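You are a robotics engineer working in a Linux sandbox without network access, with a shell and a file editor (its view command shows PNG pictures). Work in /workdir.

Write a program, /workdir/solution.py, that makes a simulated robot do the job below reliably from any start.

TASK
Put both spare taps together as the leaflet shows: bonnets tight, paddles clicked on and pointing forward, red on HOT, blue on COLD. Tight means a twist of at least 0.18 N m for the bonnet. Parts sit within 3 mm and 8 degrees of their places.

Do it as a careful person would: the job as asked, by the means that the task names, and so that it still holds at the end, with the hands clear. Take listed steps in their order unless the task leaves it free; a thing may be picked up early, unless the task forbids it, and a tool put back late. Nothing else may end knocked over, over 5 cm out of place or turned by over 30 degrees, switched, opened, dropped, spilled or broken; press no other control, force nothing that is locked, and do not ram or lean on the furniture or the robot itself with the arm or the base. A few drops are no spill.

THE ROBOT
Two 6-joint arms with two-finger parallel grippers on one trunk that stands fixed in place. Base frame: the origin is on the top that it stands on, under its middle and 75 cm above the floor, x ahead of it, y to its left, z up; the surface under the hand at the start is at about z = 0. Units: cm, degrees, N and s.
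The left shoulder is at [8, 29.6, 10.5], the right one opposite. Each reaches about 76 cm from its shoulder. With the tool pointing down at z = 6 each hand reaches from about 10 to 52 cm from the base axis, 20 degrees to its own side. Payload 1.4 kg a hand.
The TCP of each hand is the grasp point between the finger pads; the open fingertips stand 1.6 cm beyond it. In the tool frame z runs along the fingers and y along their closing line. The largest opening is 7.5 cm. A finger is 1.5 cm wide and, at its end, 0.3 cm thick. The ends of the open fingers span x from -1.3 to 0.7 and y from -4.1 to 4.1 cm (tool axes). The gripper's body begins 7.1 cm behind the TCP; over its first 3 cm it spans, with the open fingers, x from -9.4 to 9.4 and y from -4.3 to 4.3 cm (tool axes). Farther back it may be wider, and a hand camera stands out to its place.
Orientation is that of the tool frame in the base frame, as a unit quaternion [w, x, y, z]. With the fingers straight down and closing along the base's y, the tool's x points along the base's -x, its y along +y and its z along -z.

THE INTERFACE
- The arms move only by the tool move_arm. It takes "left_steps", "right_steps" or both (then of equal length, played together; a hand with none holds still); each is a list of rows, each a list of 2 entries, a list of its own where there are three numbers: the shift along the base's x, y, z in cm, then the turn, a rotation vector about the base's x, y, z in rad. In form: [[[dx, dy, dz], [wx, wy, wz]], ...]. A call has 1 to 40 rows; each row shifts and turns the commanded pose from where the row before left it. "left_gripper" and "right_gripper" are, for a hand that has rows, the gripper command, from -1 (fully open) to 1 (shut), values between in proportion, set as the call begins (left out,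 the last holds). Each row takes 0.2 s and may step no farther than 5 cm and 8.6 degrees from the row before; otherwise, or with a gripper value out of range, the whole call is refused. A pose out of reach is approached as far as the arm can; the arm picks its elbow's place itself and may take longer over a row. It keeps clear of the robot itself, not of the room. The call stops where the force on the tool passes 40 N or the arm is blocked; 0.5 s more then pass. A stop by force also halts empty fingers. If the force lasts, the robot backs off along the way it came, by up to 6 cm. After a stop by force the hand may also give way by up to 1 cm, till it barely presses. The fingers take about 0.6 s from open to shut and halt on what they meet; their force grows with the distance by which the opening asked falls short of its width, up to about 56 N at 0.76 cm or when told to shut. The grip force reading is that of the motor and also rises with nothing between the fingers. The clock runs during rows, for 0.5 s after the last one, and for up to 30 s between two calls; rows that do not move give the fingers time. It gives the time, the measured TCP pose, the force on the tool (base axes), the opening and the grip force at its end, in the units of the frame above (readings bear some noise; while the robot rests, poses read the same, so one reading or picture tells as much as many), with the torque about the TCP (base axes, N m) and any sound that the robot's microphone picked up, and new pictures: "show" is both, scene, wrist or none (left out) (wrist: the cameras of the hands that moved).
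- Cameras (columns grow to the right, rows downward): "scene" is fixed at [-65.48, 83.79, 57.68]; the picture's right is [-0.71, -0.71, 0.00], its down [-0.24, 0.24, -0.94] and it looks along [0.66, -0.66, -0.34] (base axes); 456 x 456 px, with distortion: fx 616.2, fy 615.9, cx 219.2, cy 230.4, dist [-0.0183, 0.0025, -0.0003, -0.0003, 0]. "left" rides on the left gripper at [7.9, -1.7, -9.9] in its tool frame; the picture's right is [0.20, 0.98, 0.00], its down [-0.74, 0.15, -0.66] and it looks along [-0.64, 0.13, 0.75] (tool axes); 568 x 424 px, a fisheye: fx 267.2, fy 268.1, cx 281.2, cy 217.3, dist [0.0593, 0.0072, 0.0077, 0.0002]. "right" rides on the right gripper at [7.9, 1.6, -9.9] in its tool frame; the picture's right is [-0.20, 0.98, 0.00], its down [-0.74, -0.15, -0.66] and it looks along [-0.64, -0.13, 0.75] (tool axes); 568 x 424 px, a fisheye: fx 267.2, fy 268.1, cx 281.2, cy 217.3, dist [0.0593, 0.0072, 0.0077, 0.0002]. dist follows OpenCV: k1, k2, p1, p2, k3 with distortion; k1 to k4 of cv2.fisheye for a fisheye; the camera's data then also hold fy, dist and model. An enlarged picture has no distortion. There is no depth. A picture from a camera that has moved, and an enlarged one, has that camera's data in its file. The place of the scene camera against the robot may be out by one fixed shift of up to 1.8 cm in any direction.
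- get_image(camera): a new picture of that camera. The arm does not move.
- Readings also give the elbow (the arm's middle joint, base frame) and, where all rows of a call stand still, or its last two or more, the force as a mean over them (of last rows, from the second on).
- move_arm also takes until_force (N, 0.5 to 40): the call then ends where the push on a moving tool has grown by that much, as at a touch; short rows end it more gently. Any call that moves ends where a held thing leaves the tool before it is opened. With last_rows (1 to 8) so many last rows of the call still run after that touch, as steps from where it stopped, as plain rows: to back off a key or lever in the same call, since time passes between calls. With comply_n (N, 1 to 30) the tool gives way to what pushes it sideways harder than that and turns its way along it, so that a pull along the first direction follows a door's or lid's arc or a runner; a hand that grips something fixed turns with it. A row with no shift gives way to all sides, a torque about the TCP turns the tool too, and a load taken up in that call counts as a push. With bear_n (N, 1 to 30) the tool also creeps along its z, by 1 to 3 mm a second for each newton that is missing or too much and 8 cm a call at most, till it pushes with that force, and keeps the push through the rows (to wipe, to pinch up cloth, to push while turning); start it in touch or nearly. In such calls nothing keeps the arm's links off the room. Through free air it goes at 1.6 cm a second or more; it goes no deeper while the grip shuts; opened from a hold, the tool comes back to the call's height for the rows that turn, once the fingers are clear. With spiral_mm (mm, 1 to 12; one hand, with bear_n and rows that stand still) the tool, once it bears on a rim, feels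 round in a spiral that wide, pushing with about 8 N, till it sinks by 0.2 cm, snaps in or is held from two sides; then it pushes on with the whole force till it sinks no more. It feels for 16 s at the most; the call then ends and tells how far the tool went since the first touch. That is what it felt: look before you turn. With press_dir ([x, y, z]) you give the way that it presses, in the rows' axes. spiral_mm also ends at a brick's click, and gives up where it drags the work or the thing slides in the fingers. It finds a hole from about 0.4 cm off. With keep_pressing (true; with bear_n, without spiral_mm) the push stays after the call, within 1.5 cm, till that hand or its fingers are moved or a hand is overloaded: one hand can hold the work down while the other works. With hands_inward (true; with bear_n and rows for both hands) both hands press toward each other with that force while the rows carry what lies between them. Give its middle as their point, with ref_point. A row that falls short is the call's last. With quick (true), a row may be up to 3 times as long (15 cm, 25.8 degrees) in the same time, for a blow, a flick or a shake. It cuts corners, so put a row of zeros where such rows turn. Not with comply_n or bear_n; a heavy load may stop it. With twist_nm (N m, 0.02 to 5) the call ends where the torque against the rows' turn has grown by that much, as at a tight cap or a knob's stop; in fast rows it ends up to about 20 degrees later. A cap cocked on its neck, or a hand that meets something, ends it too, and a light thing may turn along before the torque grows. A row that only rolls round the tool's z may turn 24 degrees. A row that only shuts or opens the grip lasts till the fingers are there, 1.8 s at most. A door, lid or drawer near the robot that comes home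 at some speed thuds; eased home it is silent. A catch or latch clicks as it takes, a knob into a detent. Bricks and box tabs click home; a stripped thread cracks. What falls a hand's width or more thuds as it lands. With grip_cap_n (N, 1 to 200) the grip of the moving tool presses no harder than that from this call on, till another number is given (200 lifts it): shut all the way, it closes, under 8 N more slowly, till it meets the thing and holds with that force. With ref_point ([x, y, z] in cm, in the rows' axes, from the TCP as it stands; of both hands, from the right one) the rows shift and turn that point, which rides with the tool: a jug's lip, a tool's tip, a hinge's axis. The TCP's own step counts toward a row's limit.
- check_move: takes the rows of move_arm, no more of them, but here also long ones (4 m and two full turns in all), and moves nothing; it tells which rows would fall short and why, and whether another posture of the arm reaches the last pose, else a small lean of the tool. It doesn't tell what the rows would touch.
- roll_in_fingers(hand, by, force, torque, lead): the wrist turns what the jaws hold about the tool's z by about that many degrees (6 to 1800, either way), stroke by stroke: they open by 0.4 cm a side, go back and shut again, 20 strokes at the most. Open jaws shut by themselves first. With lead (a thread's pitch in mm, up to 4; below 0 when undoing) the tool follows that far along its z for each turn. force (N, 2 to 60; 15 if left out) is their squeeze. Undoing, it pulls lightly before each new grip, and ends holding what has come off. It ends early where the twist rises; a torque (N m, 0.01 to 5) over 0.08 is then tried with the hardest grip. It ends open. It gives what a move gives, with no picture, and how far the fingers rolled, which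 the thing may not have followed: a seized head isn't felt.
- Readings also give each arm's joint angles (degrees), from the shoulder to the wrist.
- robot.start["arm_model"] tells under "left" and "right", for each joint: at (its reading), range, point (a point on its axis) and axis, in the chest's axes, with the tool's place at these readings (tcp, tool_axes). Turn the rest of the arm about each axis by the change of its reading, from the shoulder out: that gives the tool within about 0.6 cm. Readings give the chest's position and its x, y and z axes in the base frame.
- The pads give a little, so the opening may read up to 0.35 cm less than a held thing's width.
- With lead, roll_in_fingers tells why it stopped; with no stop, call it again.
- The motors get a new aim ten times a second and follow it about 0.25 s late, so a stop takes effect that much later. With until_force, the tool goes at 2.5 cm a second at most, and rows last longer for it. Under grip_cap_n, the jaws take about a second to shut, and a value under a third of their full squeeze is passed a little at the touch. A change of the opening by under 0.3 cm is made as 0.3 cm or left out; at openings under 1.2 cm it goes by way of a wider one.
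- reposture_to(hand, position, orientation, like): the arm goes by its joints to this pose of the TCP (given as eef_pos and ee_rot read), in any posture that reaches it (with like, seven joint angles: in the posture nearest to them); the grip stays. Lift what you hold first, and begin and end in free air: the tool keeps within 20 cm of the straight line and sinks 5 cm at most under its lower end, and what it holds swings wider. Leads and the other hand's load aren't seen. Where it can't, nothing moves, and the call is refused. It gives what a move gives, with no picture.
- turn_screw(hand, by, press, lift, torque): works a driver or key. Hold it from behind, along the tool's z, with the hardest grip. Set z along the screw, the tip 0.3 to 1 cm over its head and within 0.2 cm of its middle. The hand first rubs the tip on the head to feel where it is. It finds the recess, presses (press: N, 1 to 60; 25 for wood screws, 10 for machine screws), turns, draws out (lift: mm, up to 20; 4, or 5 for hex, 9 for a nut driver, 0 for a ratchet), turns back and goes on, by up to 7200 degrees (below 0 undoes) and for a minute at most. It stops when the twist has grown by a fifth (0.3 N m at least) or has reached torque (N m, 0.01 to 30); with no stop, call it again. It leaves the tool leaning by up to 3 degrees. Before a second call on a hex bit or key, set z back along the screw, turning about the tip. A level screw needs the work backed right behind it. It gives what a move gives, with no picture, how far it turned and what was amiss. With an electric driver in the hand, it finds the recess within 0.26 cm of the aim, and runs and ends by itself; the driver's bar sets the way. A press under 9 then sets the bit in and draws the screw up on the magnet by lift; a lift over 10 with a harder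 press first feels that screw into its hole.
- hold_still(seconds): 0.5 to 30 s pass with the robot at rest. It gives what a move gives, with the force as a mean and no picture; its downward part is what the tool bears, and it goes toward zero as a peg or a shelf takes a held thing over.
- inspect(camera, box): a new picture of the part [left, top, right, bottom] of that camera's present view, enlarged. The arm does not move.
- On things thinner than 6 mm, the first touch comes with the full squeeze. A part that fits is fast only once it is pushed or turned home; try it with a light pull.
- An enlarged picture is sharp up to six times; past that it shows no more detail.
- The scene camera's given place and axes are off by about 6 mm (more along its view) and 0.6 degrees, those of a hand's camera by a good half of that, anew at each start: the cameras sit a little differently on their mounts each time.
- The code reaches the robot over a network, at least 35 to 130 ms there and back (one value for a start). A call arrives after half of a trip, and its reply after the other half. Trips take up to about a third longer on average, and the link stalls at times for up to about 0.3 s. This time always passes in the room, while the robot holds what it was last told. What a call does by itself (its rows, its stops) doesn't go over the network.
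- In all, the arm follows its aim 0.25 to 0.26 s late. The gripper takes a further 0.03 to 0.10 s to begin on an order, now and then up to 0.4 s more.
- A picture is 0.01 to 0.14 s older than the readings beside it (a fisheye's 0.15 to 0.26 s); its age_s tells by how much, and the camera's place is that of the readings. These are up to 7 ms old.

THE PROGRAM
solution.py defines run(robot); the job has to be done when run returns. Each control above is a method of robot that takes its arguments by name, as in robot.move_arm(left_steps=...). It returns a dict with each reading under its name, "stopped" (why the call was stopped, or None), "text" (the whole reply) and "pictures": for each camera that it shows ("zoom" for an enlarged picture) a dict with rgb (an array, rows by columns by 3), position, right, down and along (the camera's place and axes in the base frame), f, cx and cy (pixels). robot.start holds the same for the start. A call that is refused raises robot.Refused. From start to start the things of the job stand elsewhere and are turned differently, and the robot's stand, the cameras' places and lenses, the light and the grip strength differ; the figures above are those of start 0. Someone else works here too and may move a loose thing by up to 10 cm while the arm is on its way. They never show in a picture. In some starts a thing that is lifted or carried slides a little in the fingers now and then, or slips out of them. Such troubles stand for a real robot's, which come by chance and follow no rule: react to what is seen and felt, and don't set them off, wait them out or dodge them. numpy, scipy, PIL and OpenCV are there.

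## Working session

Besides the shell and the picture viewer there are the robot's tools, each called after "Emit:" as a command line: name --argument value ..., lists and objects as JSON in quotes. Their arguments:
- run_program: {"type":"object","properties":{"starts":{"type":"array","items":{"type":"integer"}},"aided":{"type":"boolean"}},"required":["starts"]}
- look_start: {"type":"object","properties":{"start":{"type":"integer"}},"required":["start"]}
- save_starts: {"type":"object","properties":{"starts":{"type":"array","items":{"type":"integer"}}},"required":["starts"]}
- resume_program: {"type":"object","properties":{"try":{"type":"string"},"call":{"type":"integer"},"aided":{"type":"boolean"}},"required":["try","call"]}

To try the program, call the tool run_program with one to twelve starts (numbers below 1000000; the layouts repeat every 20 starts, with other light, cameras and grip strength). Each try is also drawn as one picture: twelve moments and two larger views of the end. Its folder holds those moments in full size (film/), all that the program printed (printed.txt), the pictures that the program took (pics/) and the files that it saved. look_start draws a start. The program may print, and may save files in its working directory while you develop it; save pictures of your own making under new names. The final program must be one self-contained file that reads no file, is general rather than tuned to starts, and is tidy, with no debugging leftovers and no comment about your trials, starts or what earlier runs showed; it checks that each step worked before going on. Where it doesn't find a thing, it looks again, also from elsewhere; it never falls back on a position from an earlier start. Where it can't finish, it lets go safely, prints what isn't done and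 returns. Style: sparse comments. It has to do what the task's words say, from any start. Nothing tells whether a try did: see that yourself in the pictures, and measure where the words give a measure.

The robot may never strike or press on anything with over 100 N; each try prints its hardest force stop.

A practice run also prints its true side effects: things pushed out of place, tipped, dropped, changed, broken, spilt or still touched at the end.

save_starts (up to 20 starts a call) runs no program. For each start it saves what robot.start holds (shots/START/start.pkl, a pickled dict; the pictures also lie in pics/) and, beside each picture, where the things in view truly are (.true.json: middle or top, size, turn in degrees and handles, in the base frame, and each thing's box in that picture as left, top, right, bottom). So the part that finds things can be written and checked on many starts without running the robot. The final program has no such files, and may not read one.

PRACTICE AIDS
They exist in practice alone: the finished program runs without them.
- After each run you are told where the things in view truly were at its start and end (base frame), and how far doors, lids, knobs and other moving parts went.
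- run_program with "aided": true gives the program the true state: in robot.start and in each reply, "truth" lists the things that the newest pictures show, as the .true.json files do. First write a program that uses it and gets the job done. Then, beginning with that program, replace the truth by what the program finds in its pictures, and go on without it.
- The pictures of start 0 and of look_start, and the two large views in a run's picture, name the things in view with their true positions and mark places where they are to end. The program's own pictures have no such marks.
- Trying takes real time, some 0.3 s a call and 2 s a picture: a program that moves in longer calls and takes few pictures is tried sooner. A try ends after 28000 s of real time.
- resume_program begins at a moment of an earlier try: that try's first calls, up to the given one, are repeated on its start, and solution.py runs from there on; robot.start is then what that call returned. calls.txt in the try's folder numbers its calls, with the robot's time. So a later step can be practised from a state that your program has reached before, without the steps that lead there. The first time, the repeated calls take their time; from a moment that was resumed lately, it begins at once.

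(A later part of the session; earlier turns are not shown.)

```bash
cd /workdir && cat src/h_job.py
```

```text
# ---------------------------------------------------------------- looking round

FRAMES = ([88, 2, 296, 210], [272, 2, 480, 210], [180, 150, 388, 358])


class Explorer:
    """Moves the arms about, keeps them calibrated, and finds the parts."""

    def __init__(self, robot):
        self.link = Link(robot)
        self.arms = [Arm(self.link, name) for name in ("right", "left")]
        self.calibration = Calibration(self.arms)
        self.scene = Scene(self.calibration)
        self.router = Router(self.scene)
        self.sightings = {arm: 0 for arm in self.arms}
        self.sweeps = 0
        self.lost = None  # where a part that has gone missing was last

    def perch(self, arm, swing, radius=21.0, z=16.0, roll=0):
        """An upright pose, swung by so many degrees toward the other arm."""
        return arm.unpolar(np.r_[-arm.side * swing * DEG, radius, z, roll * DEG, 0, 0, 0])

    def park(self, arm):
        goal = self.perch(arm, -22, z=14.5)
        if norm(arm.pose[:3, 3] - goal[:3, 3]) > 3:
            arm.move(self.router.route(arm, goal, arm.opening))

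    def travel(self, arm, goal, opening=None):
        for other in self.arms:
            if other is not arm:
                self.park(other)
        arm.move(self.router.route(arm, goal, max(arm.opening, opening or 0)), rest=2, opening=opening)

    def rise(self, arm, by=HOVER):
        arm.move(arm.line(self.scene.above(arm, arm.pose, by)))

    def learn(self, arm):
        """Corrects the arm's model by a look at the board."""
        self.calibration.forget_nudge(arm)
        view, landmarks = arm.look(), self.scene.landmarks()
        blocks = arm.load
        see = functools.partial(self.calibration.see_board, arm, view, landmarks, blocks)
        if any(self.sightings.values()):
            settled = self.sightings[arm] > 1
            fitted = (settled and see()) or see(swivel(view, landmarks, self.scene.board, 22 if settled else 45, blocks))
        else:
            match, guess = find_labels(view, (28, -5), (12, 35))
            if match < 0.5:
                return False
            self.calibration.place = np.r_[guess[:2, 3], heading(guess[:3, 0])]
            fitted = see(guess)
        self.sightings[arm] += fitted
        self.follow_holder(view, blocks)
        return fitted

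    def follow_holder(self, view, blocks):
        """Finds the holder anew if its labels are not where they were."""
        labels, holder = Shape([LABELS]), self.scene.holder
        agreement = view.agreement(labels, holder, blocks + self.scene.blocks()[1:])
        if len(agreement) > 90 and agreement.mean() < 0.3:
            match, guess = find_labels(view, holder[:2, 3], (12, 12))
            if match > 0.5:
                T = fit([view], labels, guess, [0.5, 0.5, 0.001, 0.001, 0.001, 0.05], (6, 4, 3, 2), blocks)[0]
                self.scene.holder_on_board = inv(self.scene.board) @ T

    def check_camera(self, arm):
        """Finds how the camera sits on the hand, with the table behind the open fingers."""
        for swing in (-10, 10, -25, 25):
            arm.move(arm.arc(arm.pose, self.perch(arm, swing, z=14.5)), rest=2, opening=7.5)
            views = [arm.look()] + [arm.zoom(apply(arm.pose, (0, s * 3.75, 0.3)), 2.4) for s in (1, -1)]
            if self.calibration.see_fingers(arm, views) > 0.4:
                return
        raise Trouble(f"the {arm.name} camera does not show the fingers")

    def find_board(self):
        for arm in self.arms:
            for swing in (45, 20, 65, -5, -25):
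                arm.move(arm.arc(arm.pose, self.perch(arm, swing)), rest=2)
                if self.learn(arm):
                    return
            arm.move(arm.arc(arm.pose, self.perch(arm, -10, z=14.5)))
        raise Trouble("the tap holder is nowhere to be seen")

    def calibrate(self):
        if not any(self.sightings.values()):
            for arm in self.arms:
                self.check_camera(arm)
            self.find_board()
        for arm in self.arms:
            x, y, _ = apply(self.scene.holder, (-3.5, 0, 0))
            point = np.array([x, np.clip(y, arm.base[1] - 26, arm.base[1] + 26), 0])
            for roll in (0, 35, -35, 15, -15, 50, -50):
                goal = self.router.lookout(arm, point, roll * DEG) if self.sightings[arm] < 3 else None
                if goal is not None:
                    self.travel(arm, goal)
                    self.learn(arm)
        self.calibration.fix_board()

    def sweep(self, cells, least):
        """Yields enlarged views till they have covered the cells, as far as the cameras can."""
        options, roll = [], (0, 30, -30, 55, -55)[self.sweeps % 5]
        self.sweeps += 1
        perches = [(swing, 20.5, 16) for swing in range(-45, 91, 15)] + [(swing, 28, 14.5) for swing in range(-45, 76, 15)]
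        for arm, perch in itertools.product(self.arms, perches):
            T = self.perch(arm, *perch, roll)
            if arm.reaches(T) and self.scene.room(arm, T, self.scene.obstacles(), finger_sweep(0.0, 7.5)) > 1:
                view = View(arm.lens, T @ arm.mount(), placed(T, hand_solids(7.5)))
                uv = view.project(cells)
                shown = ~hidden(cells, view.eye, view.blocks + self.scene.blocks(), 0.4)
                options.append((arm, T, [shown & np.all((uv > np.add(f[:2], 12)) & (uv < np.subtract(f[2:], 12)), 1) for f in FRAMES]))
        unseen, chosen = np.ones(len(cells), bool), []
        while options:
            arm, T, covers = max(options, key=lambda option: (np.any(option[2], 0) & unseen).sum())
            frames = [f for f, cover in zip(FRAMES, covers) if (cover & unseen).sum() >= least]
            if not frames:
                break
            chosen.append((arm, T, frames))
            unseen &= ~np.any(covers, 0)
        chosen.sort(key=lambda c: (-c[0].side, c[0].polar(c[1])[0]))
        for arm, T, frames in chosen:
            self.travel(arm, T, 7.5)
            self.learn(arm)
            for frame in frames:
                yield arm.enlarge(frame)

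    def zone(self, beyond=0):
        """Points a little above the board and the table round it."""
        x, y = np.meshgrid(np.arange(-15 - beyond, 13.5, 1.5), np.arange(-33 - beyond, 41 + beyond, 1.5))
        cells = apply(self.scene.board, np.c_[x.ravel(), y.ravel(), np.zeros(x.size)])
        cells[:, 2] = self.scene.floor(cells) + 0.8
        return cells[~self.scene.on_robot(cells) & ((cells[:, 2] < PLATE_TOP) | (beyond > 0))]

    def survey(self, cells, least, wanted=None, count=0):
        """Maps the parts among the cells, or stops when it knows of so many of a wanted kind."""
        for view in self.sweep(cells, least):
            for thing in sight(view, self.scene, wanted):
                self.scene.enter(thing, close=False)
            if wanted and len(self.scene.likeliest(wanted, count)) == count:
                return

    def glance(self, arm, point):
        """Brings the map up to date round a point below the hand."""
        view = arm.zoom(point, 5.5)
        view.blocks += arm.load
        for thing in sight(view, self.scene):
            if thing.score > thing.kind.least + 0.05 and norm(thing.middle - point) < 14:
                former = [relocate(view, self.scene, t, 0.6) for t in self.scene.things if t.same(thing)]
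                self.scene.enter(strongest([thing, *former]), close=True)

    def relocate(self, arm, thing, reach):
        """Measures a part below the hand anew. One that has gone is struck off the map."""
        seen = relocate(arm.zoom(thing.middle, thing.kind.radius + reach + 0.6), self.scene, thing, reach)
        if seen is None:
            self.scene.things.remove(thing)
            self.scene.ghosts.append(thing)
            self.lost = thing.middle
            raise Trouble(f"the {thing.kind.name} is not where it was")
        thing.T = seen.T


# ---------------------------------------------------------------- the job

def off_rim(G):
    """A pose raised till the fingertips clear the taps' rims."""
    return shifted(G, max(0, RIM + 0.15 - apply(G, FINGERTIP)[:, 2].min()) * UP)


class Job(Explorer):
    def __init__(self, robot):
        super().__init__(robot)
        self.tight = set()
        self.disturbed = set()  # taps from which a part has been lifted again
        self.setbacks, self.patience = 0, 50

    def due(self):
        return next(filter(self.scene.lacking, KINDS.values()), None)

    def plan(self, kind, source=None):
        return Plan(self.scene, self.arms, kind, self.scene.lacking(kind), source, self.setbacks)

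    def choose(self, things, arm=None):
        plans = [(self.plan(thing.kind, thing), thing) for thing in things]
        try:
            return simplest(lambda relays: [plan.pickup(arm, thing, relays) for plan, thing in plans])
        except Trouble:
            for thing in things:
                thing.misses += 2
            raise

    def take(self, kind):
        """Picks up the part of a kind that is easiest to get onto a tap."""
        _, arm, G, _, _, thing = self.choose(self.scene.likeliest(kind, len(self.scene.lacking(kind))))
        self.travel(arm, self.scene.above(arm, G), kind.gape)
        self.learn(arm)
        self.glance(arm, thing.middle)
        thing = next(filter(thing.same, self.scene.things), None)
        if thing is None:
            raise Trouble(f"what looked like a {kind.name} is something else")
        self.relocate(arm, thing, 0.5)
        _, _, G, held, _, _ = self.choose([thing], arm)
        if np.abs(gap(arm.pose, self.scene.above(arm, G)) * [1, 1, 1, 8, 8, 8]).max() > 1:
            self.travel(arm, self.scene.above(arm, G))
            self.learn(arm)
        grasp = inv(thing.T) @ G
        thing.misses += 1
        arm.move(between(arm.pose, shifted(G, LOW_HOVER * UP)) + [shifted(G, 2 * UP)])
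        self.relocate(arm, thing, 0.4)
        self.grasp(arm, thing.T @ grasp, held)
        self.scene.things.remove(thing)
        self.lift(arm)

    def grasp(self, arm, G, held):
        """Lowers the open fingers round a part and shuts them."""
        kind = held.kind
        if arm.lower([shifted(G, 1.3 * UP), G], 5) > 0.45:
            raise Trouble(f"something is in the way of the fingers at the {kind.name}")
        arm.settle(G, 0.12)
        arm.close(kind.force)
        if not arm.grips(kind):
            raise Trouble(f"the fingers missed the {kind.name}")
        arm.held = Thing(kind, shifted(held.T, gap(arm.pose, G)[:3] * [1, 0, 1]))

    def lift(self, arm):
        find_held(arm.eye_load(), arm, lifted=False)
        self.rise(arm)

    def put_down(self, step):
        arm, kind, T = step.arm, step.held.kind, step.G @ step.held.T
        spot = self.scene.grounded(apply(T, kind.middle))
        self.travel(arm, self.scene.above(arm, step.G))
        self.learn(arm)
        self.glance(arm, spot)
        if any(norm((t.middle - spot)[:2]) < t.kind.radius / 2 + kind.radius + 0.5 for t in self.scene.loose()):
            raise Trouble(f"the place for the {kind.name} is taken")
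        find_held(arm.eye_load(), arm, lifted=True)
        G = T @ inv(arm.held.T)
        if not arm.grips(kind) or arm.lower([shifted(G, 3 * UP), shifted(G, 0.8 * UP), shifted(G, -0.15 * UP)], 3) > 1.5:
            raise Trouble(f"the {kind.name} could not be put down")
        arm.open(kind.gape)
        self.scene.enter(Thing(kind, kind.settled(T[:3, :3], spot), evidence=200), close=True)
        self.rise(arm)

    def set_aside(self, arm):
        plan = Plan(self.scene, self.arms, arm.held.kind, TAPS, setbacks=self.setbacks)
        self.put_down(simplest(lambda relays: [plan.putdown(arm, arm.held, -1)]))

    def sight_tap(self, arm, name, tap):
        """Measures the held part and the tap below it in one view. Gives the tap's pose."""
        kind = arm.held.kind
        low, high = apply(tap, 5.8 * UP), apply(arm.pose @ arm.held.T, kind.middle * [1, 1, 2])
        view = arm.zoom((low + high) / 2, 0.36 * norm(high - low) + 1.6)
        if not (arm.grips(kind) and find_held(view, arm, lifted=True)):
            arm.held.misses += 2
            raise Trouble(f"the {kind.name} does not sit in the fingers as it should")
        tap = find_tap(view, self.scene, name, shifted(tap, -tap[2, 3] * UP), arm.load)
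        if tap is None:
            raise Trouble(f"the {name} tap is not to be seen")
        return tap

    def insert(self, step):
        """Brings the held part over its tap, by sight, lowers it till it is guided, and lets go."""
        arm, kind, name = step.arm, step.held.kind, step.tap
        turned = (inv(self.scene.tap(name)) @ step.G @ step.held.T)[:3, :3]
        # The camera is unsure of a spring's distance, so further tries go a little nearer and farther.
        aside = (0, 0.15, -0.15)[arm.held.misses % 3 * kind.shape.wiry] * tool_turn(yaw_of(step.G))[:, 0]

        def over(height):
            return shifted(tap @ pose(turned, height * UP) @ inv(arm.held.T), aside)

        def guided():
            T = inv(tap) @ arm.pose @ arm.held.T
            return T[2, 3] < kind.guided and (kind.shape.wiry or angle(T[:3, 2], UP) < 9 * DEG)

        tap, self.link.snapped = self.scene.tap(name), False
        start = over(kind.entry + 0.7)
        self.travel(arm, self.scene.above(arm, start, 1.2) if kind.round else shifted(start, 3.0 * arm.side * start[:3, 1]))
        self.learn(arm)
        tap = self.sight_tap(arm, name, self.scene.tap(name))
        if name in self.disturbed:
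            self.audit(arm, name, tap)
        self.disturbed.add(name)
        arm.move(arm.line(over(kind.entry + 0.45)) + [over(kind.aim)])
        arm.settle(over(kind.aim))
        for tolerance in (0.055, 0.07, 0.085, 0.1) if kind.round else ():
            tap = self.sight_tap(arm, name, tap)
            miss = gap(over(kind.aim) @ arm.held.T, arm.pose @ arm.held.T)
            if norm(miss[:2]) < tolerance and norm(miss[3:5]) < 2 * DEG:
                break
            arm.move(arm.line(over(kind.aim)))
        arm.lower([over(kind.aim - 0.25), off_rim(over(kind.release))], enough=0.25)
        if kind.firm and arm.held.misses and not guided():
            arm.play([], rest=3, bear_n=8, spiral_mm=3.5, press_dir=[0, 0, -1])
        if not (find_held(arm.eye_load(), arm, lifted=True, blocks=self.scene.mouth(name, tap)) and guided()):
            arm.held.misses += 1
            raise Trouble(f"the {kind.name} did not go onto the {name} tap")
        if not kind.round:
            self.click(arm)
        self.lost = tap[:3, 3]
        arm.open(kind.gape)
        self.rise(arm, max(2.5, kind.entry + 0.5 - kind.release))
        if not self.check_tap(arm if abs(pitch_of(arm.pose)) < 25 * DEG else self.visit(name, kind.gape), kind, name):
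            raise Trouble(f"the {kind.name} is not on the {name} tap")

    def audit(self, arm, name, tap):
        """Makes sure that the part last fitted to a tap has not come off with another."""
        fitted = self.scene.fitted[name]
        self.disturbed.discard(name)
        if not fitted or fitted[-1].shape is BONNET:
            return
        kind = fitted.pop()
        top = apply(tap, min(kind.seat + kind.height, 8.0) * UP)
        view = arm.zoom(top, kind.radius + 1.4)
        view.blocks += arm.load
        if not (hidden(top[None], view.eye, view.blocks, 0.2)[0] or find_on_tap(view, self.scene, kind, name, tap)):
            self.lost = tap[:3, 3]
            raise Trouble(f"the {kind.name} has come off the {name} tap")
        fitted.append(kind)

    def click(self, arm):
        """Presses a paddle till it is heard to snap on."""
        for force in (20, 26, 32):
            arm.move([shifted(arm.pose, -d * UP) for d in np.arange(0.3, 2.5, 0.3)], rest=0, until_force=force)
            if self.link.snapped:
                return
        arm.held.misses += 1
        raise Trouble("the paddle did not click on")

    def check_tap(self, arm, kind, name):
        """Looks for a part on the tap below the hand. Books it if it sits well, else takes it off again."""
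        tap = self.scene.tap(name)
        view = arm.zoom(apply(tap, (-kind.middle[0], 0, 7.8 + (not kind.round))), kind.radius + 1.4)
        found = find_tap(view, self.scene, name, tap, placed(self.scene.seat(kind, name, kind.release), kind.shape.solids))
        tap = found if found is not None and kind.round else tap
        seen = find_on_tap(view, self.scene, kind, name, tap)
        if seen is None:
            return False
        self.lost = None
        low = (inv(tap) @ seen.T)[2, 3] < (kind.seat + 1.2 if kind.shape is CUP else kind.guided)
        if low and angle(seen.T[:3, 2], UP) < (10 if kind.firm else 16) * DEG and (kind.round or self.link.snapped):
            self.scene.fitted[name].append(kind)
            self.disturbed.discard(name)
            return True
        self.disturbed.add(name)
        R = tool_turn(yaw_of(arm.pose))
        G = off_rim(pose(R, apply(seen.T, kind.grips[0] * UP) - 1.15 * R[:, 2]))
        self.lost = tap[:3, 3]
        self.grasp(arm, G, Thing(kind, pose(align(R.T @ seen.T[:3, 2], R.T @ seen.T[:3, 2] * [1, 0, 1])) @ inv(G) @ seen.T))
        self.lost, arm.held.misses = None, 3
        self.lift(arm)
        return True

    def visit(self, name, gape, roll=0.0):
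        """Brings the nearer hand over a tap. Gives its arm."""
        foot = self.scene.tap(name)[:3, 3]
        arm = min(self.arms, key=lambda arm: norm(foot - arm.base))
        self.travel(arm, self.scene.above(arm, pose(tool_turn(heading(foot - arm.base) + roll), foot + 10.5 * UP), 2.0), gape)
        self.learn(arm)
        return arm

    def screw(self, name):
        """Turns a bonnet down its thread, stroke by stroke, and tightens it."""
        kind, gape = KINDS["bonnet"], 4.8
        arm = self.visit(name, gape, 100 * DEG)
        swing = heading(self.scene.tap(name)[:3, 3] - arm.base)

        def measure():
            return find_bonnet(arm.zoom(apply(tap, 7.4 * UP), 2.9), name, tap)

        def grasp(roll):
            return pose(tool_turn(swing + roll * DEG), apply(tap, (height + 2.6) * UP))

        def stroke(degrees, step, sink=0.0):
            n = int(abs(degrees) / step) + 1
            return [shifted(about(tap, -degrees * t * DEG * UP) @ arm.pose, -sink * t * UP) for t in np.arange(1, n + 1) / n]

        tap = self.scene.tap(name)
        tap, height = measure()
        arm.lower([shifted(grasp(100), 1.8 * UP), grasp(100)], 6)
        for _ in range(9):
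            tap, height = measure()
            arm.settle(grasp(100), 0.08)
            arm.close(kind.force)
            if not arm.grips(kind):
                raise Trouble(f"the fingers missed the {name} bonnet")
            if height > 6.62:
                stopped = arm.move(stroke(200, 7), rest=0, bear_n=6, twist_nm=0.25)["stopped"]
            else:
                stopped = arm.move(stroke(200, 7, 0.16), rest=0, twist_nm=0.15)["stopped"]
            arm.open(gape)
            arm.move(arm.arc(arm.pose, grasp(40 if stopped else 100)))
            if stopped:
                break
        else:
            raise Trouble(f"the {name} bonnet does not run home")
        tap, height = measure()
        arm.settle(grasp(40), 0.08)
        arm.close(45)
        if height > kind.seat + 0.2:
            arm.move(stroke(-60, 7))
            raise Trouble(f"the {name} bonnet binds above its seat")
        stops = []
        while len(stops) < 4 and stops[-2:] != [True, True]:
            stops.append(bool(arm.move(stroke(45, 2.5), rest=0, twist_nm=0.45)["stopped"]))
        arm.open(gape)
        self.rise(arm, 3.5)
        if stops[-2:] != [True, True]:
            raise Trouble(f"the {name} bonnet is not tight yet")
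        self.tight.add(name)

    def search(self, kind):
        """Looks for a missing part round where it was last; if none is left on the map, all over."""
        taps, cells = self.scene.lacking(kind), self.zone(9)
        lost, self.lost = self.lost, None
        if len(self.scene.likeliest(kind, 2)) >= len(taps):
            return
        if lost is not None:
            for name in taps:
                if norm((self.scene.tap(name)[:3, 3] - lost)[:2]) < 4 and self.check_tap(self.visit(name, kind.gape), kind, name):
                    return
            self.survey(cells[norm((cells - lost)[:, :2]) < 15], 5, kind, len(taps))
        if not self.scene.likeliest(kind, 1):
            self.survey(cells, 4, kind, 1)
        if not self.scene.likeliest(kind, 1):
            if not any(self.check_tap(self.visit(name, kind.gape), kind, name) for name in taps):
                self.scene.ghosts = []
                for thing in self.scene.things:
                    thing.misses = 0
                raise Trouble(f"no {kind.name} is to be had")

    def fit(self):
        """Gets one more part onto a tap."""
        kind, done = self.due(), len(self.scene.built())
        for _ in range(14):
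            arm = next((arm for arm in self.arms if arm.held), None)
            if arm and (arm.held.kind is not kind or arm.held.misses > 2):
                self.set_aside(arm)
            elif arm:
                plan = self.plan(kind)
                step = simplest(lambda relays: [plan.onward(arm, arm.held, relays if relays < 3 else -1)])
                (self.insert if step.tap else self.put_down)(step)
            elif self.lost is not None or not self.scene.likeliest(kind, 1):
                self.search(kind)
            else:
                self.take(kind)
            if len(self.scene.built()) > done:
                return
        raise Trouble(f"the {kind.name} does not get to a tap")

    def recover(self):
        """Frees the hands after a step went wrong. A part that is still held stays so."""
        for arm in self.arms:
            if arm.held:
                arm.play([], rest=5)
                if not arm.grips(arm.held.kind):
                    self.lost, arm.held = arm.pose[:3, 3], None
            if arm.shut and not arm.held:
                arm.open(arm.opening + 1.3)
            if arm.pose[2, 3] < 12:
                arm.play(arm.rows(arm.line(self.scene.above(arm, arm.pose))))

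    def insist(self, action, *arguments):
        for self.setbacks in range(max(min(self.patience, 16), 4)):
            try:
                if self.setbacks:
                    self.recover()
                return action(*arguments)
            except Trouble as trouble:
                self.patience -= 1
                print(f"{trouble}; trying again")
        raise Trouble("too many setbacks")

    def assemble(self):
        self.insist(self.calibrate)
        self.insist(self.survey, self.zone(), 8)
        while self.due() and self.patience > 0:
            self.insist(self.fit)
            for name in TAPS:
                if KINDS["bonnet"] in self.scene.fitted[name] and name not in self.tight:
                    self.insist(self.screw, name)

    def leave(self):
        """Puts down whatever is still held and takes the hands away."""
        self.recover()
        for arm in self.arms:
            if arm.held:
                self.set_aside(arm)
            self.park(arm)

    def undone(self):
        missing = [f"{kind.name} on {name}" for kind in KINDS.values() for name in self.scene.lacking(kind)]
        return missing + [f"bonnet tight on {name}" for name in TAPS if name not in self.tight]


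def run(robot):
    job = Job(robot)
    for stage in (job.assemble, functools.partial(job.insist, job.leave)):
        try:
            stage()
        except Trouble as trouble:
            print(f"giving up: {trouble}")
    print("not done: " + ", ".join(job.undone()) if job.undone() else "both taps are put together")
```

```bash
cd /workdir && ls runs/028_start310/pics | tail -24; cat ov.py; cat exp/f2.py; cat dev.py
```

```text
225_zoom.json
225_zoom.png
226_zoom.json
226_zoom.png
228_zoom.json
228_zoom.png
231_zoom.json
231_zoom.png
235_left.json
235_left.png
236_zoom.json
236_zoom.png
238_zoom.json
238_zoom.png
240_zoom.json
240_zoom.png
242_zoom.json
242_zoom.png
244_zoom.json
244_zoom.png
248_zoom.json
248_zoom.png
252_zoom.json
252_zoom.png
from lib import *
import sys
# ov.py RUN NCOL WIDTH idx...   (idx with suffix r = raw)
L=Log(sys.argv[1]); ims=[]
for a in sys.argv[4:]:
    i=int(a.rstrip('r')); v=L.view(i)
    items=[] if a.endswith('r') else [(TAP if n=='tap' else KINDS[n].shape,T) for n,T in v.meta['drawn']]
    ims.append(tag(overlay(v,items),i))
mont(ims,'v/a.png',int(sys.argv[2]),int(sys.argv[3]))
def run(robot):
    job = resume(robot, "/workdir/runs/025_start270/ck324.pkl"); job.link.last.update({k: v for k, v in robot.start.items() if k != "pictures"})
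    NOW["calls"] = 340
    job.scene.things = [t for t in job.scene.things if t.kind.name != "bonnet"]
    job.lost = job.arms[0].pose[:3, 3]; job.arms[0].shut = False
    job.assemble(); job.insist(job.leave); print(job.undone())

# ---------------------------------------------------------------- DEV
import pickle, time, traceback
np.set_printoptions(precision=2, suppress=True, linewidth=200)
LOG = []
TRACE = open("trace.txt", "w"); BLOB = open("blob.bin", "wb")
NOW = {"t": 0.0, "calls": 0, "job": None}
def say(*a):
    TRACE.write(f"[{len(LOG) - 1} c{NOW['calls']} {NOW['t']:.0f}s] " + " ".join(f"{x:.2f}" if isinstance(x, float) else str(x) for x in a) + "\n"); TRACE.flush()
_print = print
def print(*a, **k):
    say("PRINT", *a); _print(f"{NOW['t']:.0f}s", *[str(x)[:90] for x in a], **k)
def _pack(reply):
    r = dict(reply); pics = {}
    for k, p in (r.get("pictures") or {}).items():
        p = dict(p); png = cv2.imencode(".png", np.ascontiguousarray(p.pop("rgb")), [cv2.IMWRITE_PNG_COMPRESSION, 1])[1]
        p["at"] = (BLOB.tell(), len(png)); BLOB.write(png.tobytes()); BLOB.flush(); pics[k] = p
    r["pictures"] = pics
    return r
_call = Link.call
def _logged(self, name, **k):
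    if not LOG: LOG.append(("start", {}, _pack(self.robot.start)))
    NOW["calls"] += 1
    try:
        r = _call(self, name, **k)
    except Trouble as e:
        LOG.append(("refused", k, {"why": str(e), "pictures": {}})); say("REFUSED", e); raise
    LOG.append((name, k, _pack(r)))
    NOW["t"] = self.last["time_s"]
    if r.get("stopped") or r.get("heard"): say("  stop/heard:", str(r.get("stopped"))[:70], r.get("heard"))
    return r
Link.call = _logged
def note(tag, **k):
    LOG.append(("note", dict(k, tag=tag), {"pictures": {}}))
_view = Arm.view
def _noted(self, picture):
    v = _view(self, picture)
    if picture is not self.lens:
        v.index = len(LOG) - 1
        LOG[-1][2]["view"] = dict(arm=self.name, T=v.T.copy(), tool=self.pose, x=self.x.copy(), opening=self.opening, q=self.joints, read=self.read_pose, t=self.link.last['time_s'], held=self.held and (self.held.kind.name, self.held.T.copy()), state=NOW["job"] and _state(NOW["job"], False), drawn=[])
    return v
Arm.view = _noted
def _draw(view, name, T):
    LOG[view.index][2]["view"]["drawn"].append((name, T.copy()))
_see = Calibration.see_board
def _seen(self, arm, view, shape, blocks=(), guess=None):
    before = view.T.copy(); ok = _see(self, arm, view, shape, blocks, guess)
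    e = gap(before @ inv(arm.mount()), arm.pose); ag = view.agreement(shape, self.board, blocks)
    LOG[view.index][2]["view"].update(T=view.T.copy(), tool=arm.pose, x=arm.x.copy(), board=self.board, ok=ok, moved=e, support=ag.mean(), n=len(ag))
    say("  board", view.index, arm.name, ok, float(ag.mean()), len(ag), "moved mm/deg", e[:3] * 10, e[3:] / DEG)
    return ok
Calibration.see_board = _seen
def _pack_thing(t): return t and (t.kind.name, t.T.copy(), t.score, t.evidence, t.trust, t.misses)
def _unpack_thing(p):
    if not p: return None
    t = Thing(KINDS[p[0]], p[1], p[2], p[3]); t.trust, t.misses = p[4:]; return t
def _state(job, full=True):
    s = dict(place=job.calibration.place.copy(), things=[_pack_thing(t) for t in job.scene.things], fitted={n: [k.name for k in l] for n, l in job.scene.fitted.items()}, hob=job.scene.holder_on_board.copy())
    if full:
        s.update(x=[a.x for a in job.arms], held=[_pack_thing(a.held) for a in job.arms], shut=[a.shut for a in job.arms], P=job.calibration.P, tight=job.tight, calls=NOW["calls"],
                 last={k: v for k, v in job.link.last.items() if k != "pictures"}, start=NOW["start"], sweeps=job.sweeps, lost=job.lost)
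    return s
def _restore(job, s):
    job.calibration.place = s["place"]; job.scene.things = [_unpack_thing(t) for t in s["things"]]; job.scene.holder_on_board = s["hob"]
    job.scene.fitted = {n: [KINDS[k] for k in l] for n, l in s["fitted"].items()}
    if "x" in s:
        job.calibration.P = s["P"]; job.tight = s["tight"]; job.sweeps = s["sweeps"]; job.lost = s["lost"]; job.link.last.update(s["last"]); NOW["calls"] = s["calls"]
        for a, x, h, sh in zip(job.arms, s["x"], s["held"], s["shut"]): a.x, a.held, a.shut = x, _unpack_thing(h), sh; job.sightings[a] = 5
def _lean(T): return round(float(angle(T[:3, 2], UP) / DEG))
def _desc(t): return t and f"{t.kind.name} {t.middle} lean {_lean(t.T)} yaw {heading(t.T[:3, 0] if abs(t.T[2, 2]) > .5 else t.T[:3, 2]) / DEG:.0f} sc {t.score:.2f}"
def _wrap(owner, name, before=None, after=None):
    f = owner[name] if isinstance(owner, dict) else getattr(owner, name)
    def g(*a, **k):
        if before: before(*a, **k)
        r = f(*a, **k)
        if after: after(r, *a, **k)
        return r
    if isinstance(owner, dict): owner[name] = g
    else: setattr(owner, name, g)
_G = globals()
def _ck(job, action, *a):
    NOW["job"] = job; pickle.dump(_state(job), open(f"ck{NOW['calls']}.pkl", "wb")); say("==== insist", action.__name__, [job.due().name] if action.__name__ == "fit" else [x for x in a if not isinstance(x, np.ndarray)])
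_wrap(Job, "insist", _ck)
_wrap(Job, "survey", None, lambda r, job, *a, **k: [say("  map", _desc(t), "trust", round(t.trust)) for t in job.scene.things])
def _step(s): return f"{s.arm.name} cost {s.cost:.1f} G {s.G[:3, 3]} yaw {yaw_of(s.G) / DEG:.0f} pitch {pitch_of(s.G) / DEG:.0f} {s.tap or ''}"
_wrap(Job, "choose", None, lambda r, *a, **k: say(" choose", _step(r), _desc(r.source)))
_wrap(Job, "insert", lambda job, step: say(" insert", _step(step)))
_wrap(Job, "put_down", lambda job, step: say(" put_down", _step(step)))
_wrap(Job, "recover", lambda job: say(" recover"))
_wrap(Job, "search", lambda job, kind, *a: say(" search", kind.name))
def _after_relocate(r, view, scene, thing, reach):
    say("  relocate", view.index, _desc(r), r and (r.middle - thing.middle) * 10); _draw(view, thing.kind.name, (r or thing).T)
_wrap(_G, "relocate", None, _after_relocate)
def _after_sight(r, view, scene, *a):
    for t in r: _draw(view, t.kind.name, t.T)
    say("  sight", view.index, "; ".join(f"{t.kind.name} {t.score:.2f}" for t in r))
_wrap(_G, "sight", None, _after_sight)
def _before_held(view, arm, *a, **k): NOW["held"] = arm.held.T.copy()
def _after_held(r, view, arm, *a, **k):
    T = arm.held.T; d = gap(pose(p=apply(NOW["held"], arm.held.kind.middle)) @ pose(NOW["held"][:3, :3]), pose(p=arm.held.middle) @ pose(T[:3, :3]))
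    say("  held", view.index, r, float(arm.held.score), "open", arm.opening, "mid", arm.held.middle, "moved", (arm.held.middle - apply(NOW["held"], arm.held.kind.middle)) * 10, rotvec(T[:3, :3] @ NOW["held"][:3, :3].T) / DEG); _draw(view, arm.held.kind.name, arm.pose @ T)
_wrap(_G, "find_held", _before_held, _after_held)
def _after_tap(r, view, scene, name, tap, *a):
    arm = next(a for a in NOW["job"].arms if a.name == LOG[view.index][2]["view"]["arm"])
    if r is None:
        say("  tap", view.index, name, "NONE"); _draw(view, "tap", tap); return
    say("  tap", view.index, name, "moved", (r - tap)[:3, 3] * 10, "part", arm.held and (inv(r) @ arm.pose @ arm.held.T)[:3, 3] * 10, "lean", arm.held and (arm.pose @ arm.held.T)[:2, 2] / DEG); _draw(view, "tap", r)
_wrap(_G, "find_tap", None, _after_tap)
def _after_bonnet(r, view, name, tap):
    say("  bonnet", view.index, name, "moved", (r[0] - tap)[:3, 3] * 10, "height", float(r[1])); _draw(view, "tap", r[0]); _draw(view, "bonnet", shifted(r[0], r[1] * UP))
_wrap(_G, "find_bonnet", None, _after_bonnet)
def _after_on(r, view, scene, kind, name, tap):
    say("  on_tap", view.index, r and ((inv(tap) @ r.T)[:3, 3], round(float(r.score), 2), "lean", _lean(r.T), "yaw", round(float(heading(-(inv(tap) @ r.T)[:3, 0]) / DEG), 1)))
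    if r: _draw(view, kind.name, r.T)
_wrap(_G, "find_on_tap", None, _after_on)
_wrap(Arm, "lower", None, lambda r, arm, *a, **k: say("  lower left", float(r), "z", float(arm.pose[2, 3]), "F", arm.reading("contact_force")))
_wrap(Arm, "close", None, lambda r, arm, *a, **k: say("  close", arm.opening, arm.reading("finger_force"), "F", arm.reading("contact_force")))
def resume(robot, path):
    s = pickle.load(open(path, "rb")); NOW["start"] = s["start"]
    class R: start = s["start"]
    job = Job(R); job.link.robot = robot; _restore(job, s); NOW["job"] = job
    LOG.append(("start", {}, _pack(s["start"])))
    job.calibrate = lambda: None; first = job.survey
    def survey(*a, **k): job.survey = first
    if s["things"] or any(s["fitted"].values()): job.survey = survey
    return job
def dev_run(body, robot):
    t0 = time.time(); c0 = time.process_time(); NOW["start"] = robot.start
    try:
        body(robot)
    except Exception:
        say(traceback.format_exc()); _print(traceback.format_exc()[-600:])
    finally:
        print("real", round(time.time() - t0), "cpu", round(time.process_time() - c0), "calls", NOW["calls"])
        pickle.dump(LOG, open("log.pkl", "wb"))
```

View /workdir/runs/028_start310/film.png

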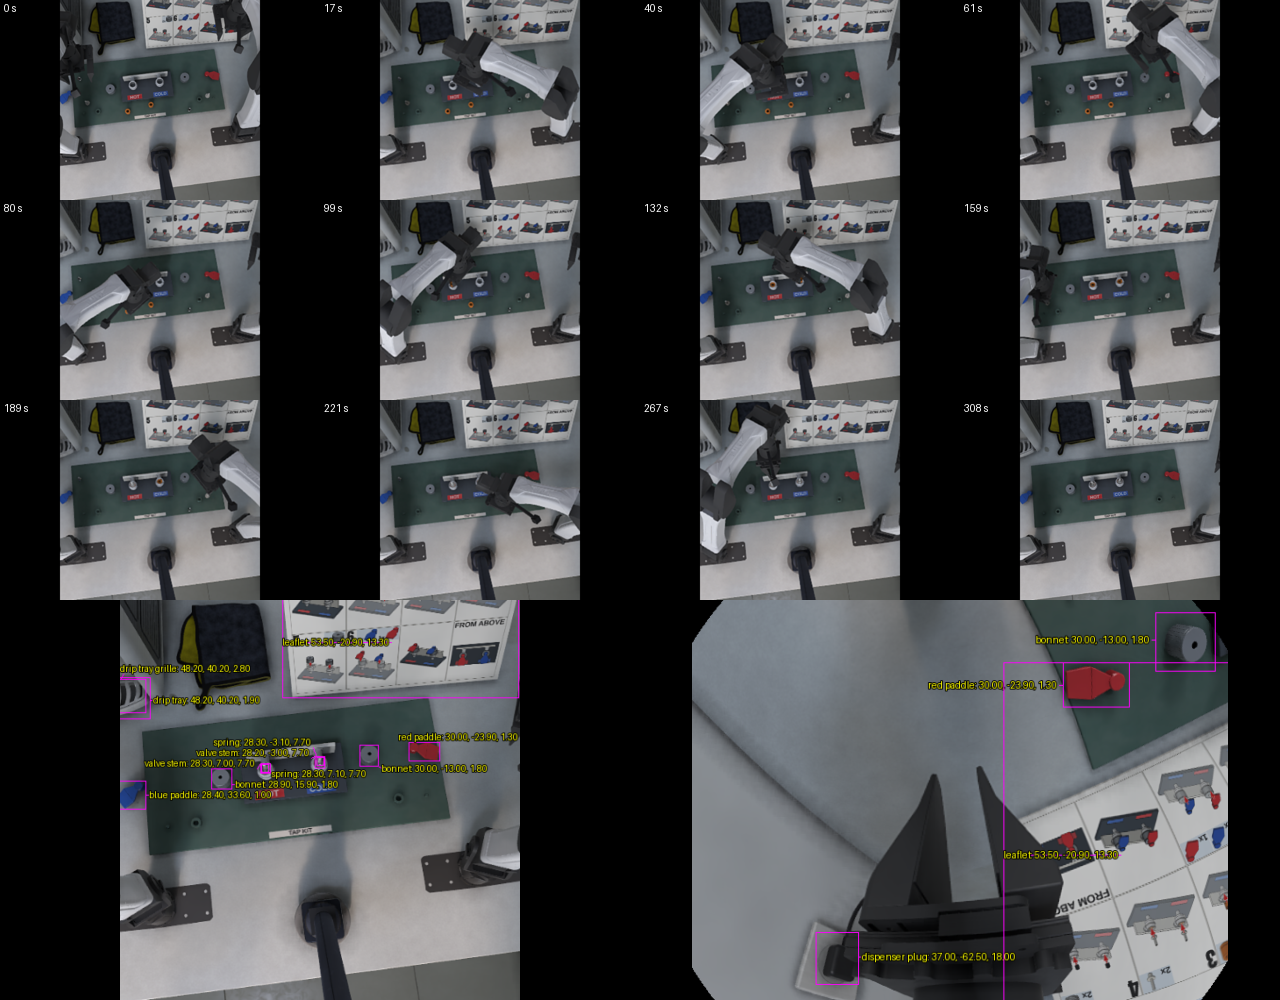

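```bash
cd /workdir && cat runs/028_start310/pics/252_zoom.json; echo; cat lib.py | head -60; cat src/g_plan.py
```

```text
{"position": [23.2, 4.46, 22.99], "right": [-0.1741, 0.9836, -0.0458], "down": [0.868, 0.1753, 0.4646], "along": [0.465, 0.0412, -0.8843], "f": 1634.2, "cx": 220.0, "cy": 642.8, "age_s": 0.188}
from tools import *
import glob
for f in sorted(glob.glob('/workdir/src/[a-z]_*.py')): exec(compile(open(f).read(),f,'exec'))
from mt import mont
def overlay(v,items,k=1,gam=.7):
    im=(255*(v.rgb[...,::-1]/255.)**gam).astype(np.uint8)
    im=cv2.resize(im,None,fx=k,fy=k,interpolation=cv2.INTER_CUBIC) if k!=1 else im.copy()
    for it in items:
        shape,T=it[:2]; _,uv,n=v.outline(shape,T,*it[2:])
        for p in uv: cv2.circle(im,tuple(np.round(((p+.5)*k-.5)*16).astype(int)),12,(0,255,255),-1,cv2.LINE_AA,4)
    return im
class FakeRobot:
    def __init__(s,start): s.start=start
class Log(list):
    def __init__(s,run):
        d=glob.glob(f'/workdir/runs/{run}*')[0] if not run.startswith('/') else run
        s.dir=d; super().__init__(pickle.load(open(d+'/log.pkl','rb')))
    def pic(s,i,key=None):
        ps=s[i][2]['pictures']; p=dict(ps[key] if key else list(ps.values())[0])
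        if 'at' in p:
            with open(s.dir+'/blob.bin','rb') as f: f.seek(p['at'][0]); p['png']=np.frombuffer(f.read(p['at'][1]),np.uint8)
        if 'rgb' not in p: p['rgb']=cv2.imdecode(p['png'],1)
        return p
    def view(s,i):
        m=s[i][2]['view']; v=View(s.pic(i),m['T'].copy(),placed(m['tool'],hand_solids(m['opening']))); v.tool=m['tool']; v.meta=m; v.index=i; return v
    def views(s): return [i for i,e in enumerate(s) if 'view' in e[2]]
    def notes(s,tag=None): return [(i,e[1]) for i,e in enumerate(s) if e[0]=='note' and (tag is None or e[1]['tag']==tag)]
    def start(s):
        r=dict(s[0][2]); r['pictures']={k:s.pic(0,k) for k in r['pictures']}; return r
def bgr(v,gam=.7): return (255*(v.rgb[...,::-1]/255.)**gam).astype(np.uint8)
def tag(im,t):
    im=np.ascontiguousarray(im); cv2.putText(im,str(t),(4,20),0,.7,(0,255,255),2); return im
def truths(L,upto=None):
    out={}
    for e in L[:upto]:
        t=e[2].get('truth') or []
        if isinstance(t,dict): t=sum((v['things'] if isinstance(v,dict) else v for v in t.values()),[])
        for th in t:
            l=out.setdefault(th['name'],[])
            if not any(norm(np.array(o['centre'])-th['centre'])<1 for o in l): l.append(th)
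    return out
class Replay:
    class Refused(Exception): pass
    def __init__(s,L): s.L=L; s.i=0; s.start=L.start()
    def __getattr__(s,name):
        def call(**k):
            s.i+=1
            while s.L[s.i][0] in ('note',): s.i+=1
            assert s.L[s.i][0]==name,(s.i,name,s.L[s.i][0])
            r=dict(s.L[s.i][2]); r['pictures']={key:s.L.pic(s.i,key) for key in r['pictures']}; return r
        return call
class _Cal:
    def __init__(s,p): s.place=p
    board=Calibration.board
def scene_of(st):
    sc=Scene(_Cal(st['place'])); sc.holder_on_board=st['hob']; sc.fitted={n:[KINDS[k] for k in l] for n,l in st['fitted'].items()}
    for p in st['things']:
        t=Thing(KINDS[p[0]],p[1],p[2],p[3]); t.trust,t.misses=p[4:]; sc.things.append(t)
    return sc

# ---------------------------------------------------------------- planning

RELAY = 1.0
PITCHES = np.array([0, 15, -15, 30, -31, 46]) * DEG
SKEWS = np.array([0, 15, -15, 30, -30, 75, -75, 90]) * DEG
FINGERTIP = np.array([(0.68, 0, 1.55), (-0.58, 0, 1.55)])
# A pose G of an arm with a part held in it: to pick that up, to fit it on a tap, or to put it down.
Step = collections.namedtuple("Step", "cost arm G held tap source", defaults=(None, None))


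class Router:
    """Finds clear paths."""

    def __init__(self, scene):
        self.scene = scene

    def route(self, arm, goal, opening):
        """A clear path to a pose, as low as the things on the way allow."""
        start, points, fingers = arm.pose, self.scene.obstacles(), finger_sweep(0.0, round(opening, 1))
        load, hang = [], 1.7
        if arm.held:
            load, hang = arm.held.solids, max(hang, apply(arm.held.T, arm.held.kind.skin)[:, 2].max())
        ends = [self.scene.room(arm, T, points, fingers, load) for T in (start, goal)]
        ways = self.ways(arm, start, goal)
        for margin, way, level in itertools.product((1.0, 0.3), ways, (6.3, 9, 12.3)):
            near = way is ways[0] and norm(goal[:2, 3] - start[:2, 3]) < 2.5
            path = self.lifted(arm, way, 0.0 if near else level + hang)
            needed = [min(margin, *(end - 0.1 + 0.15 * margin * norm(T[:2, 3] - E[:2, 3]) for end, E in zip(ends, (start, goal))))
                      for T in path]
            if path and all(self.scene.room(arm, T, points, fingers, load) >= n for T, n in zip(path, needed)):
                if arm.spares_itself(path):
                    return path
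        raise Trouble(f"the {arm.name} arm finds no clear way")

    def ways(self, arm, start, goal):
        """The arc between two poses, the same bowed in and out, and a way with the hand drawn in for the swing."""
        arc = [start] + arm.arc(start, goal)
        bulge = np.sin(np.linspace(0, np.pi, len(arc))) ** 2
        bowed = [[arm.unpolar(arm.polar(T) - b * np.r_[0, tuck, 0, 0, 0, lean * DEG, 0]) for T, b in zip(arc, bulge)]
                 for tuck, lean in ((6, 8), (-5, 0))]
        stops = [start, *(arm.unpolar(np.r_[c[0], 19, c[2:4], 0, 0, 0]) for c in map(arm.polar, (start, goal))), goal]
        return [arc, *bowed, sum(map(arm.arc, stops, stops[1:]), [start])]

    def lifted(self, arm, way, z):
        """A way raised toward a height, as far as the arm reaches."""
        path = []
        for T in way:
            T = self.scene.above(arm, T, z - T[2, 3])
            T = next((U for U in (shifted(T, -d * UP) for d in (0, 0.4, 1, 2)) if arm.reaches(U, DEG)), None)
            if T is None:
                return []
            path.append(T)
        return between(way[0], path[0]) + path[1:] + between(path[-1], way[-1])

    def lookout(self, arm, point, roll=0.0):
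        """A pose from which the hand's camera sees a point clear of the fingers."""
        yaw, points = heading(point - arm.base) + roll, self.scene.obstacles()
        for pitch, z in itertools.product(np.array([0, 12, 24, 36]) * DEG, (16, 14)):
            R = tool_turn(yaw, pitch)
            lens = R @ arm.drawn_mount[:3, 3]
            reach = (z + lens[2]) * np.tan(pitch + 20 * DEG)
            c = arm.polar(pose(R, np.r_[point[:2] - reach * np.array([np.cos(yaw), np.sin(yaw)]) - lens[:2], z]))
            T = arm.unpolar(np.r_[c[0], max(c[1], 20.5), c[2:]])
            if c[1] < 31 and arm.reaches(T) and self.scene.room(arm, T, points, finger_sweep(0.0, 7.5)) > 1:
                return T
        return None


def holds(thing, yaws, skews):
    """The ways to hold a resting part: tool poses, each with the part in the tool's axes and a cost."""
    kind, T = thing.kind, thing.T
    lean = angle(T[:3, 2], UP)
    standing = np.sin(lean) < 0.5
    if not kind.round:
        level = T[:3, :3] @ turn([0, 0 if lean < 1 else -kind.leans[1], 0])
        frames = [(T, level @ turn(np.pi * UP), 0.0), (T, level, 1.5)]
        skews = [skew for skew in skews if abs(skew) < 1]
    elif standing:
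        frames = [(pose(turn(yaw * UP) @ turn([0, np.pi * (lean > 1), 0]), T[:3, 3]), turn(yaw * UP), 0.0) for yaw in yaws]
        skews = [0]
    else:
        ends = [(T[:3, 2], T[:3, 3])] + [(-T[:3, 2], apply(T, kind.height * UP))] * kind.shape.wiry
        frames = []
        for (axis, foot), s in itertools.product(ends, (1, -1)):
            level = turn(heading(s * axis) * UP)
            frames.append((pose(level @ turn([0, s * angle(axis, UP), 0]), foot), level, 0.0))
    for (T, level, cost), pitch, skew in itertools.product(frames, PITCHES, skews):
        R = level @ tool_turn(skew, pitch)
        anchor = (0.5 * np.sin(pitch) * standing - 0.25 * (cost > 0), 0, 1.15)
        grip = kind.middle[2] if abs(skew) > 1 else kind.grips[int(lean > 0.8)]
        G = pose(R, apply(T, grip * UP) - R @ anchor)
        yield G, Thing(kind, inv(G) @ T), cost + abs(pitch) / (20 * DEG) + 2 * (skew != 0)


def askew(held):
    """Whether a part lies across the fingers, so that it can only be put down again."""
    return abs(held.T[1, 2 * held.kind.round]) > 0.2


def simplest(steps):
    """The best of the Steps that steps(relays) gives, with no more relays than it takes to get an easy one."""
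    found = []
    for relays in range(4):
        found += filter(None, steps(relays))
        if found and (relays or min(step.cost for step in found) < 5):
            return min(found, key=lambda step: step.cost)
    raise Trouble("no way found to get the part onto a tap")


class Plan:
    """Finds how a part gets onto one of some taps, by way of as few places to put it down as possible."""

    def __init__(self, scene, arms, kind, taps, source=None, setbacks=0):
        self.scene, self.arms, self.kind, self.taps, self.source = scene, arms, kind, taps, source
        self.least = 0.0 if setbacks < 4 else -0.15
        self.whim, self.dice = min(0.6 * setbacks, 2.0), np.random.default_rng(setbacks)
        self.points = scene.obstacles(skip=source)
        self.blocks = scene.blocks()
        self.fingers = finger_sweep(kind.width, kind.gape)
        self.known = {}

    def remembered(self, find, arm, thing, relays):
        key = (find.__name__, arm, relays, *np.round(thing.T[:3].ravel() * 12))
            self.known[key] = find(arm, thing, relays)

    def strain(self, arm, G):
        """How far a pose lies from the arm's comfort; infinite out of reach. After setbacks, chance varies the choice."""
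        p = G[:3, 3] - arm.base
        radius, roll = np.hypot(*p[:2]), abs(wrap(yaw_of(G) - heading(p)))
        if radius > 56 or not arm.reaches(G):
            return np.inf
        stretch = max(radius - 32, 20 - radius, 0) / 8
        return 0.5 * roll + 3 * max(roll - 100 * DEG, 0) + stretch + self.whim * self.dice.random()

    def tip_height(self, G):
        tips = apply(G, np.vstack([FINGERTIP + [0, y * self.kind.gape / 2, 0] for y in (1, -1)]))
        return (tips[:, 2] - self.scene.floor(tips)).min()

    def off_floor(self, G):
        return shifted(G, np.clip(0.15 - self.tip_height(G), 0, 0.55) * UP)

    def squeeze(self, arm, G, rise=LOW_HOVER):
        """How tight the straight way down to a pose is; infinite where it is barred or out of reach."""
        room = self.tip_height(G) + 0.6
        if room < 0.66 or not arm.reaches(shifted(G, rise * UP)):
            return np.inf
        for up in (0, rise / 2, rise):
            room = min(room, self.scene.room(arm, shifted(G, up * UP), self.points, self.fingers))
            if room < self.least:
                return np.inf
        return 5 * max(0.65 - room, 0)

    def cheapest(self, options, price, more=0.05):
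        """The best Step that price makes of the options. Each begins with its cost so far; more is sure to be added."""
        best = None
        for cost, *option in sorted(options, key=lambda option: option[0]):
            if cost >= (best.cost - more if best else np.inf):
                break
            step = price(cost, *option)
            if step and step.cost < (best.cost if best else np.inf):
                if self.spared(step):
                    best = step
        return best

    def spared(self, step):
        return step.arm.spares_itself([self.scene.above(step.arm, step.G), step.G][step.tap is not None:])

    def pickup(self, arm, thing, relays):
        """The best grasp of a resting part, with one arm or (None) either."""
        def price(cost, arm, G, held):
            width = self.kind.gape - 0.6 if askew(held) else self.kind.width + 0.05
            own = clearance(apply(held.T, self.kind.skin), finger_sweep(width, self.kind.gape))
            if own < -0.04 or not (relays or self.remembered(self.onward, arm, held, 0)):
                return None
            part, G = G @ held.T, self.off_floor(G)
            held = Thing(self.kind, inv(G) @ part)
            cost += self.squeeze(arm, G)
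            onward = cost < np.inf and self.remembered(self.onward, arm, held, relays)
            if not onward:
                return None
            eyes = [apply(G, arm.drawn_mount[:3, 3]) + up * UP for up in (0, HOVER)]
            unseen = sum(hidden(thing.middle[None], eye, self.blocks, 0.6)[0] for eye in eyes)
            return Step(cost + onward.cost + 3 * unseen, arm, G, held, source=thing)

        options, skews = [], SKEWS if relays and thing is self.source else [0]
        for hand in [arm] if arm else self.arms:
            yaws = heading(thing.middle - hand.base) + np.arange(-120, 121, 15) * DEG
            options += [(cost + self.strain(hand, G), hand, G, held) for G, held, cost in holds(thing, yaws, skews)]
        return self.cheapest(options, price, 0.3 + (RELAY + 2) * relays)

    def onward(self, arm, held, relays):
        return self.putdown(arm, held, relays) if relays else self.fitting(arm, held)

    def fitting(self, arm, held):
        """The best pose that holds a part over a tap, at the height where it is let go."""
        def price(cost, G, name):
            cost += self.squeeze(arm, shifted(G, 0.5 * UP), kind.entry + 0.2 - kind.release)
            return Step(cost, arm, G, held, name)

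        # A stem that has lain cannot be stood up on the board, so it goes in with the hand tipped far over.
        kind, options = self.kind, []
        pitch = np.arctan2(-held.T[0, 2], -held.T[2, 2]) / DEG
        if askew(held) or not (-62 if kind.shape is STEM else -22) < pitch < 22:
            return None
        for name in self.taps:
            seat = self.scene.seat(kind, name, kind.release)
            yaws = heading(seat[:3, 3] - arm.base) + np.pi + np.arange(-120, 121, 15) * DEG if kind.round else [0]
            for G in (seat @ pose(turn(yaw * UP)) @ inv(held.T) for yaw in yaws):
                options.append((1.6 * self.strain(arm, G) + 3 * (pitch < -22), G, name))
        return self.cheapest(options, price)

    def spots(self):
        """Free places on the board, the roomiest first."""
        x, y = np.meshgrid(np.arange(-10, 9, 1.0), np.arange(-26, 26.1, 1.0))
        keep = ((x > -9) | (np.abs(y) > 7)) & (np.maximum(np.abs(x) + 2, np.abs(y) - 3) > 7)
        spots = apply(self.scene.board, np.c_[x[keep], y[keep], np.full(keep.sum(), BOARD_TOP)])
        room = cKDTree(self.points[self.points[:, 2] > 0.6, :2]).query(spots[:, :2])[0] - self.kind.radius
        chosen = []
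        for i in np.argsort(-room):
            if room[i] > 1.0 and min(norm(spots[i] - arm.base) for arm in self.arms) > 22 and all(norm(spots[i] - spot) > 3.9 for spot, _ in chosen):
                chosen.append((spots[i], 0.3 * max(3.5 - room[i], 0)))
        return chosen

    def rests(self, arm, held):
        """The ways to put a held part down: a cost, the tool's pose, and the part as it will rest."""
        kind = self.kind
        for lean in {*kind.leans, *(-kind.leans * kind.round)}:
            posture = turn([0, lean, 0])
            R = posture @ held.T[:3, :3].T
            pitch = pitch_of(pose(R))
            short = np.clip(pitch, PITCHES.min(), PITCHES.max() + 3 * DEG) - pitch
            tipped = R @ turn([0, -short, 0]) @ held.T[:3, :3]
            # A paddle stood on the tip of its blade falls right side up.
            topple = 88 * DEG if not kind.round and lean == 0 and tipped[2, 0] < 0 else kind.topple
            if abs(short) > topple or abs(R[2, 1]) > 0.2:
                continue
            for (spot, cost), yaw in itertools.product(self.spots, np.arange(0, 360, 30) * DEG):
                spin = turn(yaw * UP)
                G = kind.resting(spin @ tipped, spot) @ inv(held.T)
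                plain = kind.round and abs(np.sin(lean)) < 0.1
                rest = Thing(kind, kind.resting(posture if plain else spin @ posture, spot))
                reach = min(norm(spot - self.scene.tap(name)[:3, 3]) for name in self.taps)
                yield cost + self.strain(arm, G) + reach / 25 + abs(short) / topple + (abs(lean) > 0.1), G, rest

    def putdown(self, arm, held, relays):
        """A good place to put a held part down, from which it gets on with one relay less (any place, at -1)."""
        def price(cost, G, rest):
            G = self.off_floor(G)
            cost += RELAY + self.squeeze(arm, G)
            onward = cost < np.inf and (relays < 0 or self.remembered(self.pickup, None, rest, relays - 1))
            return onward and Step(cost + getattr(onward, "cost", 0), arm, G, held)

        return self.cheapest(self.rests(arm, held), price, RELAY + 1.0)
```

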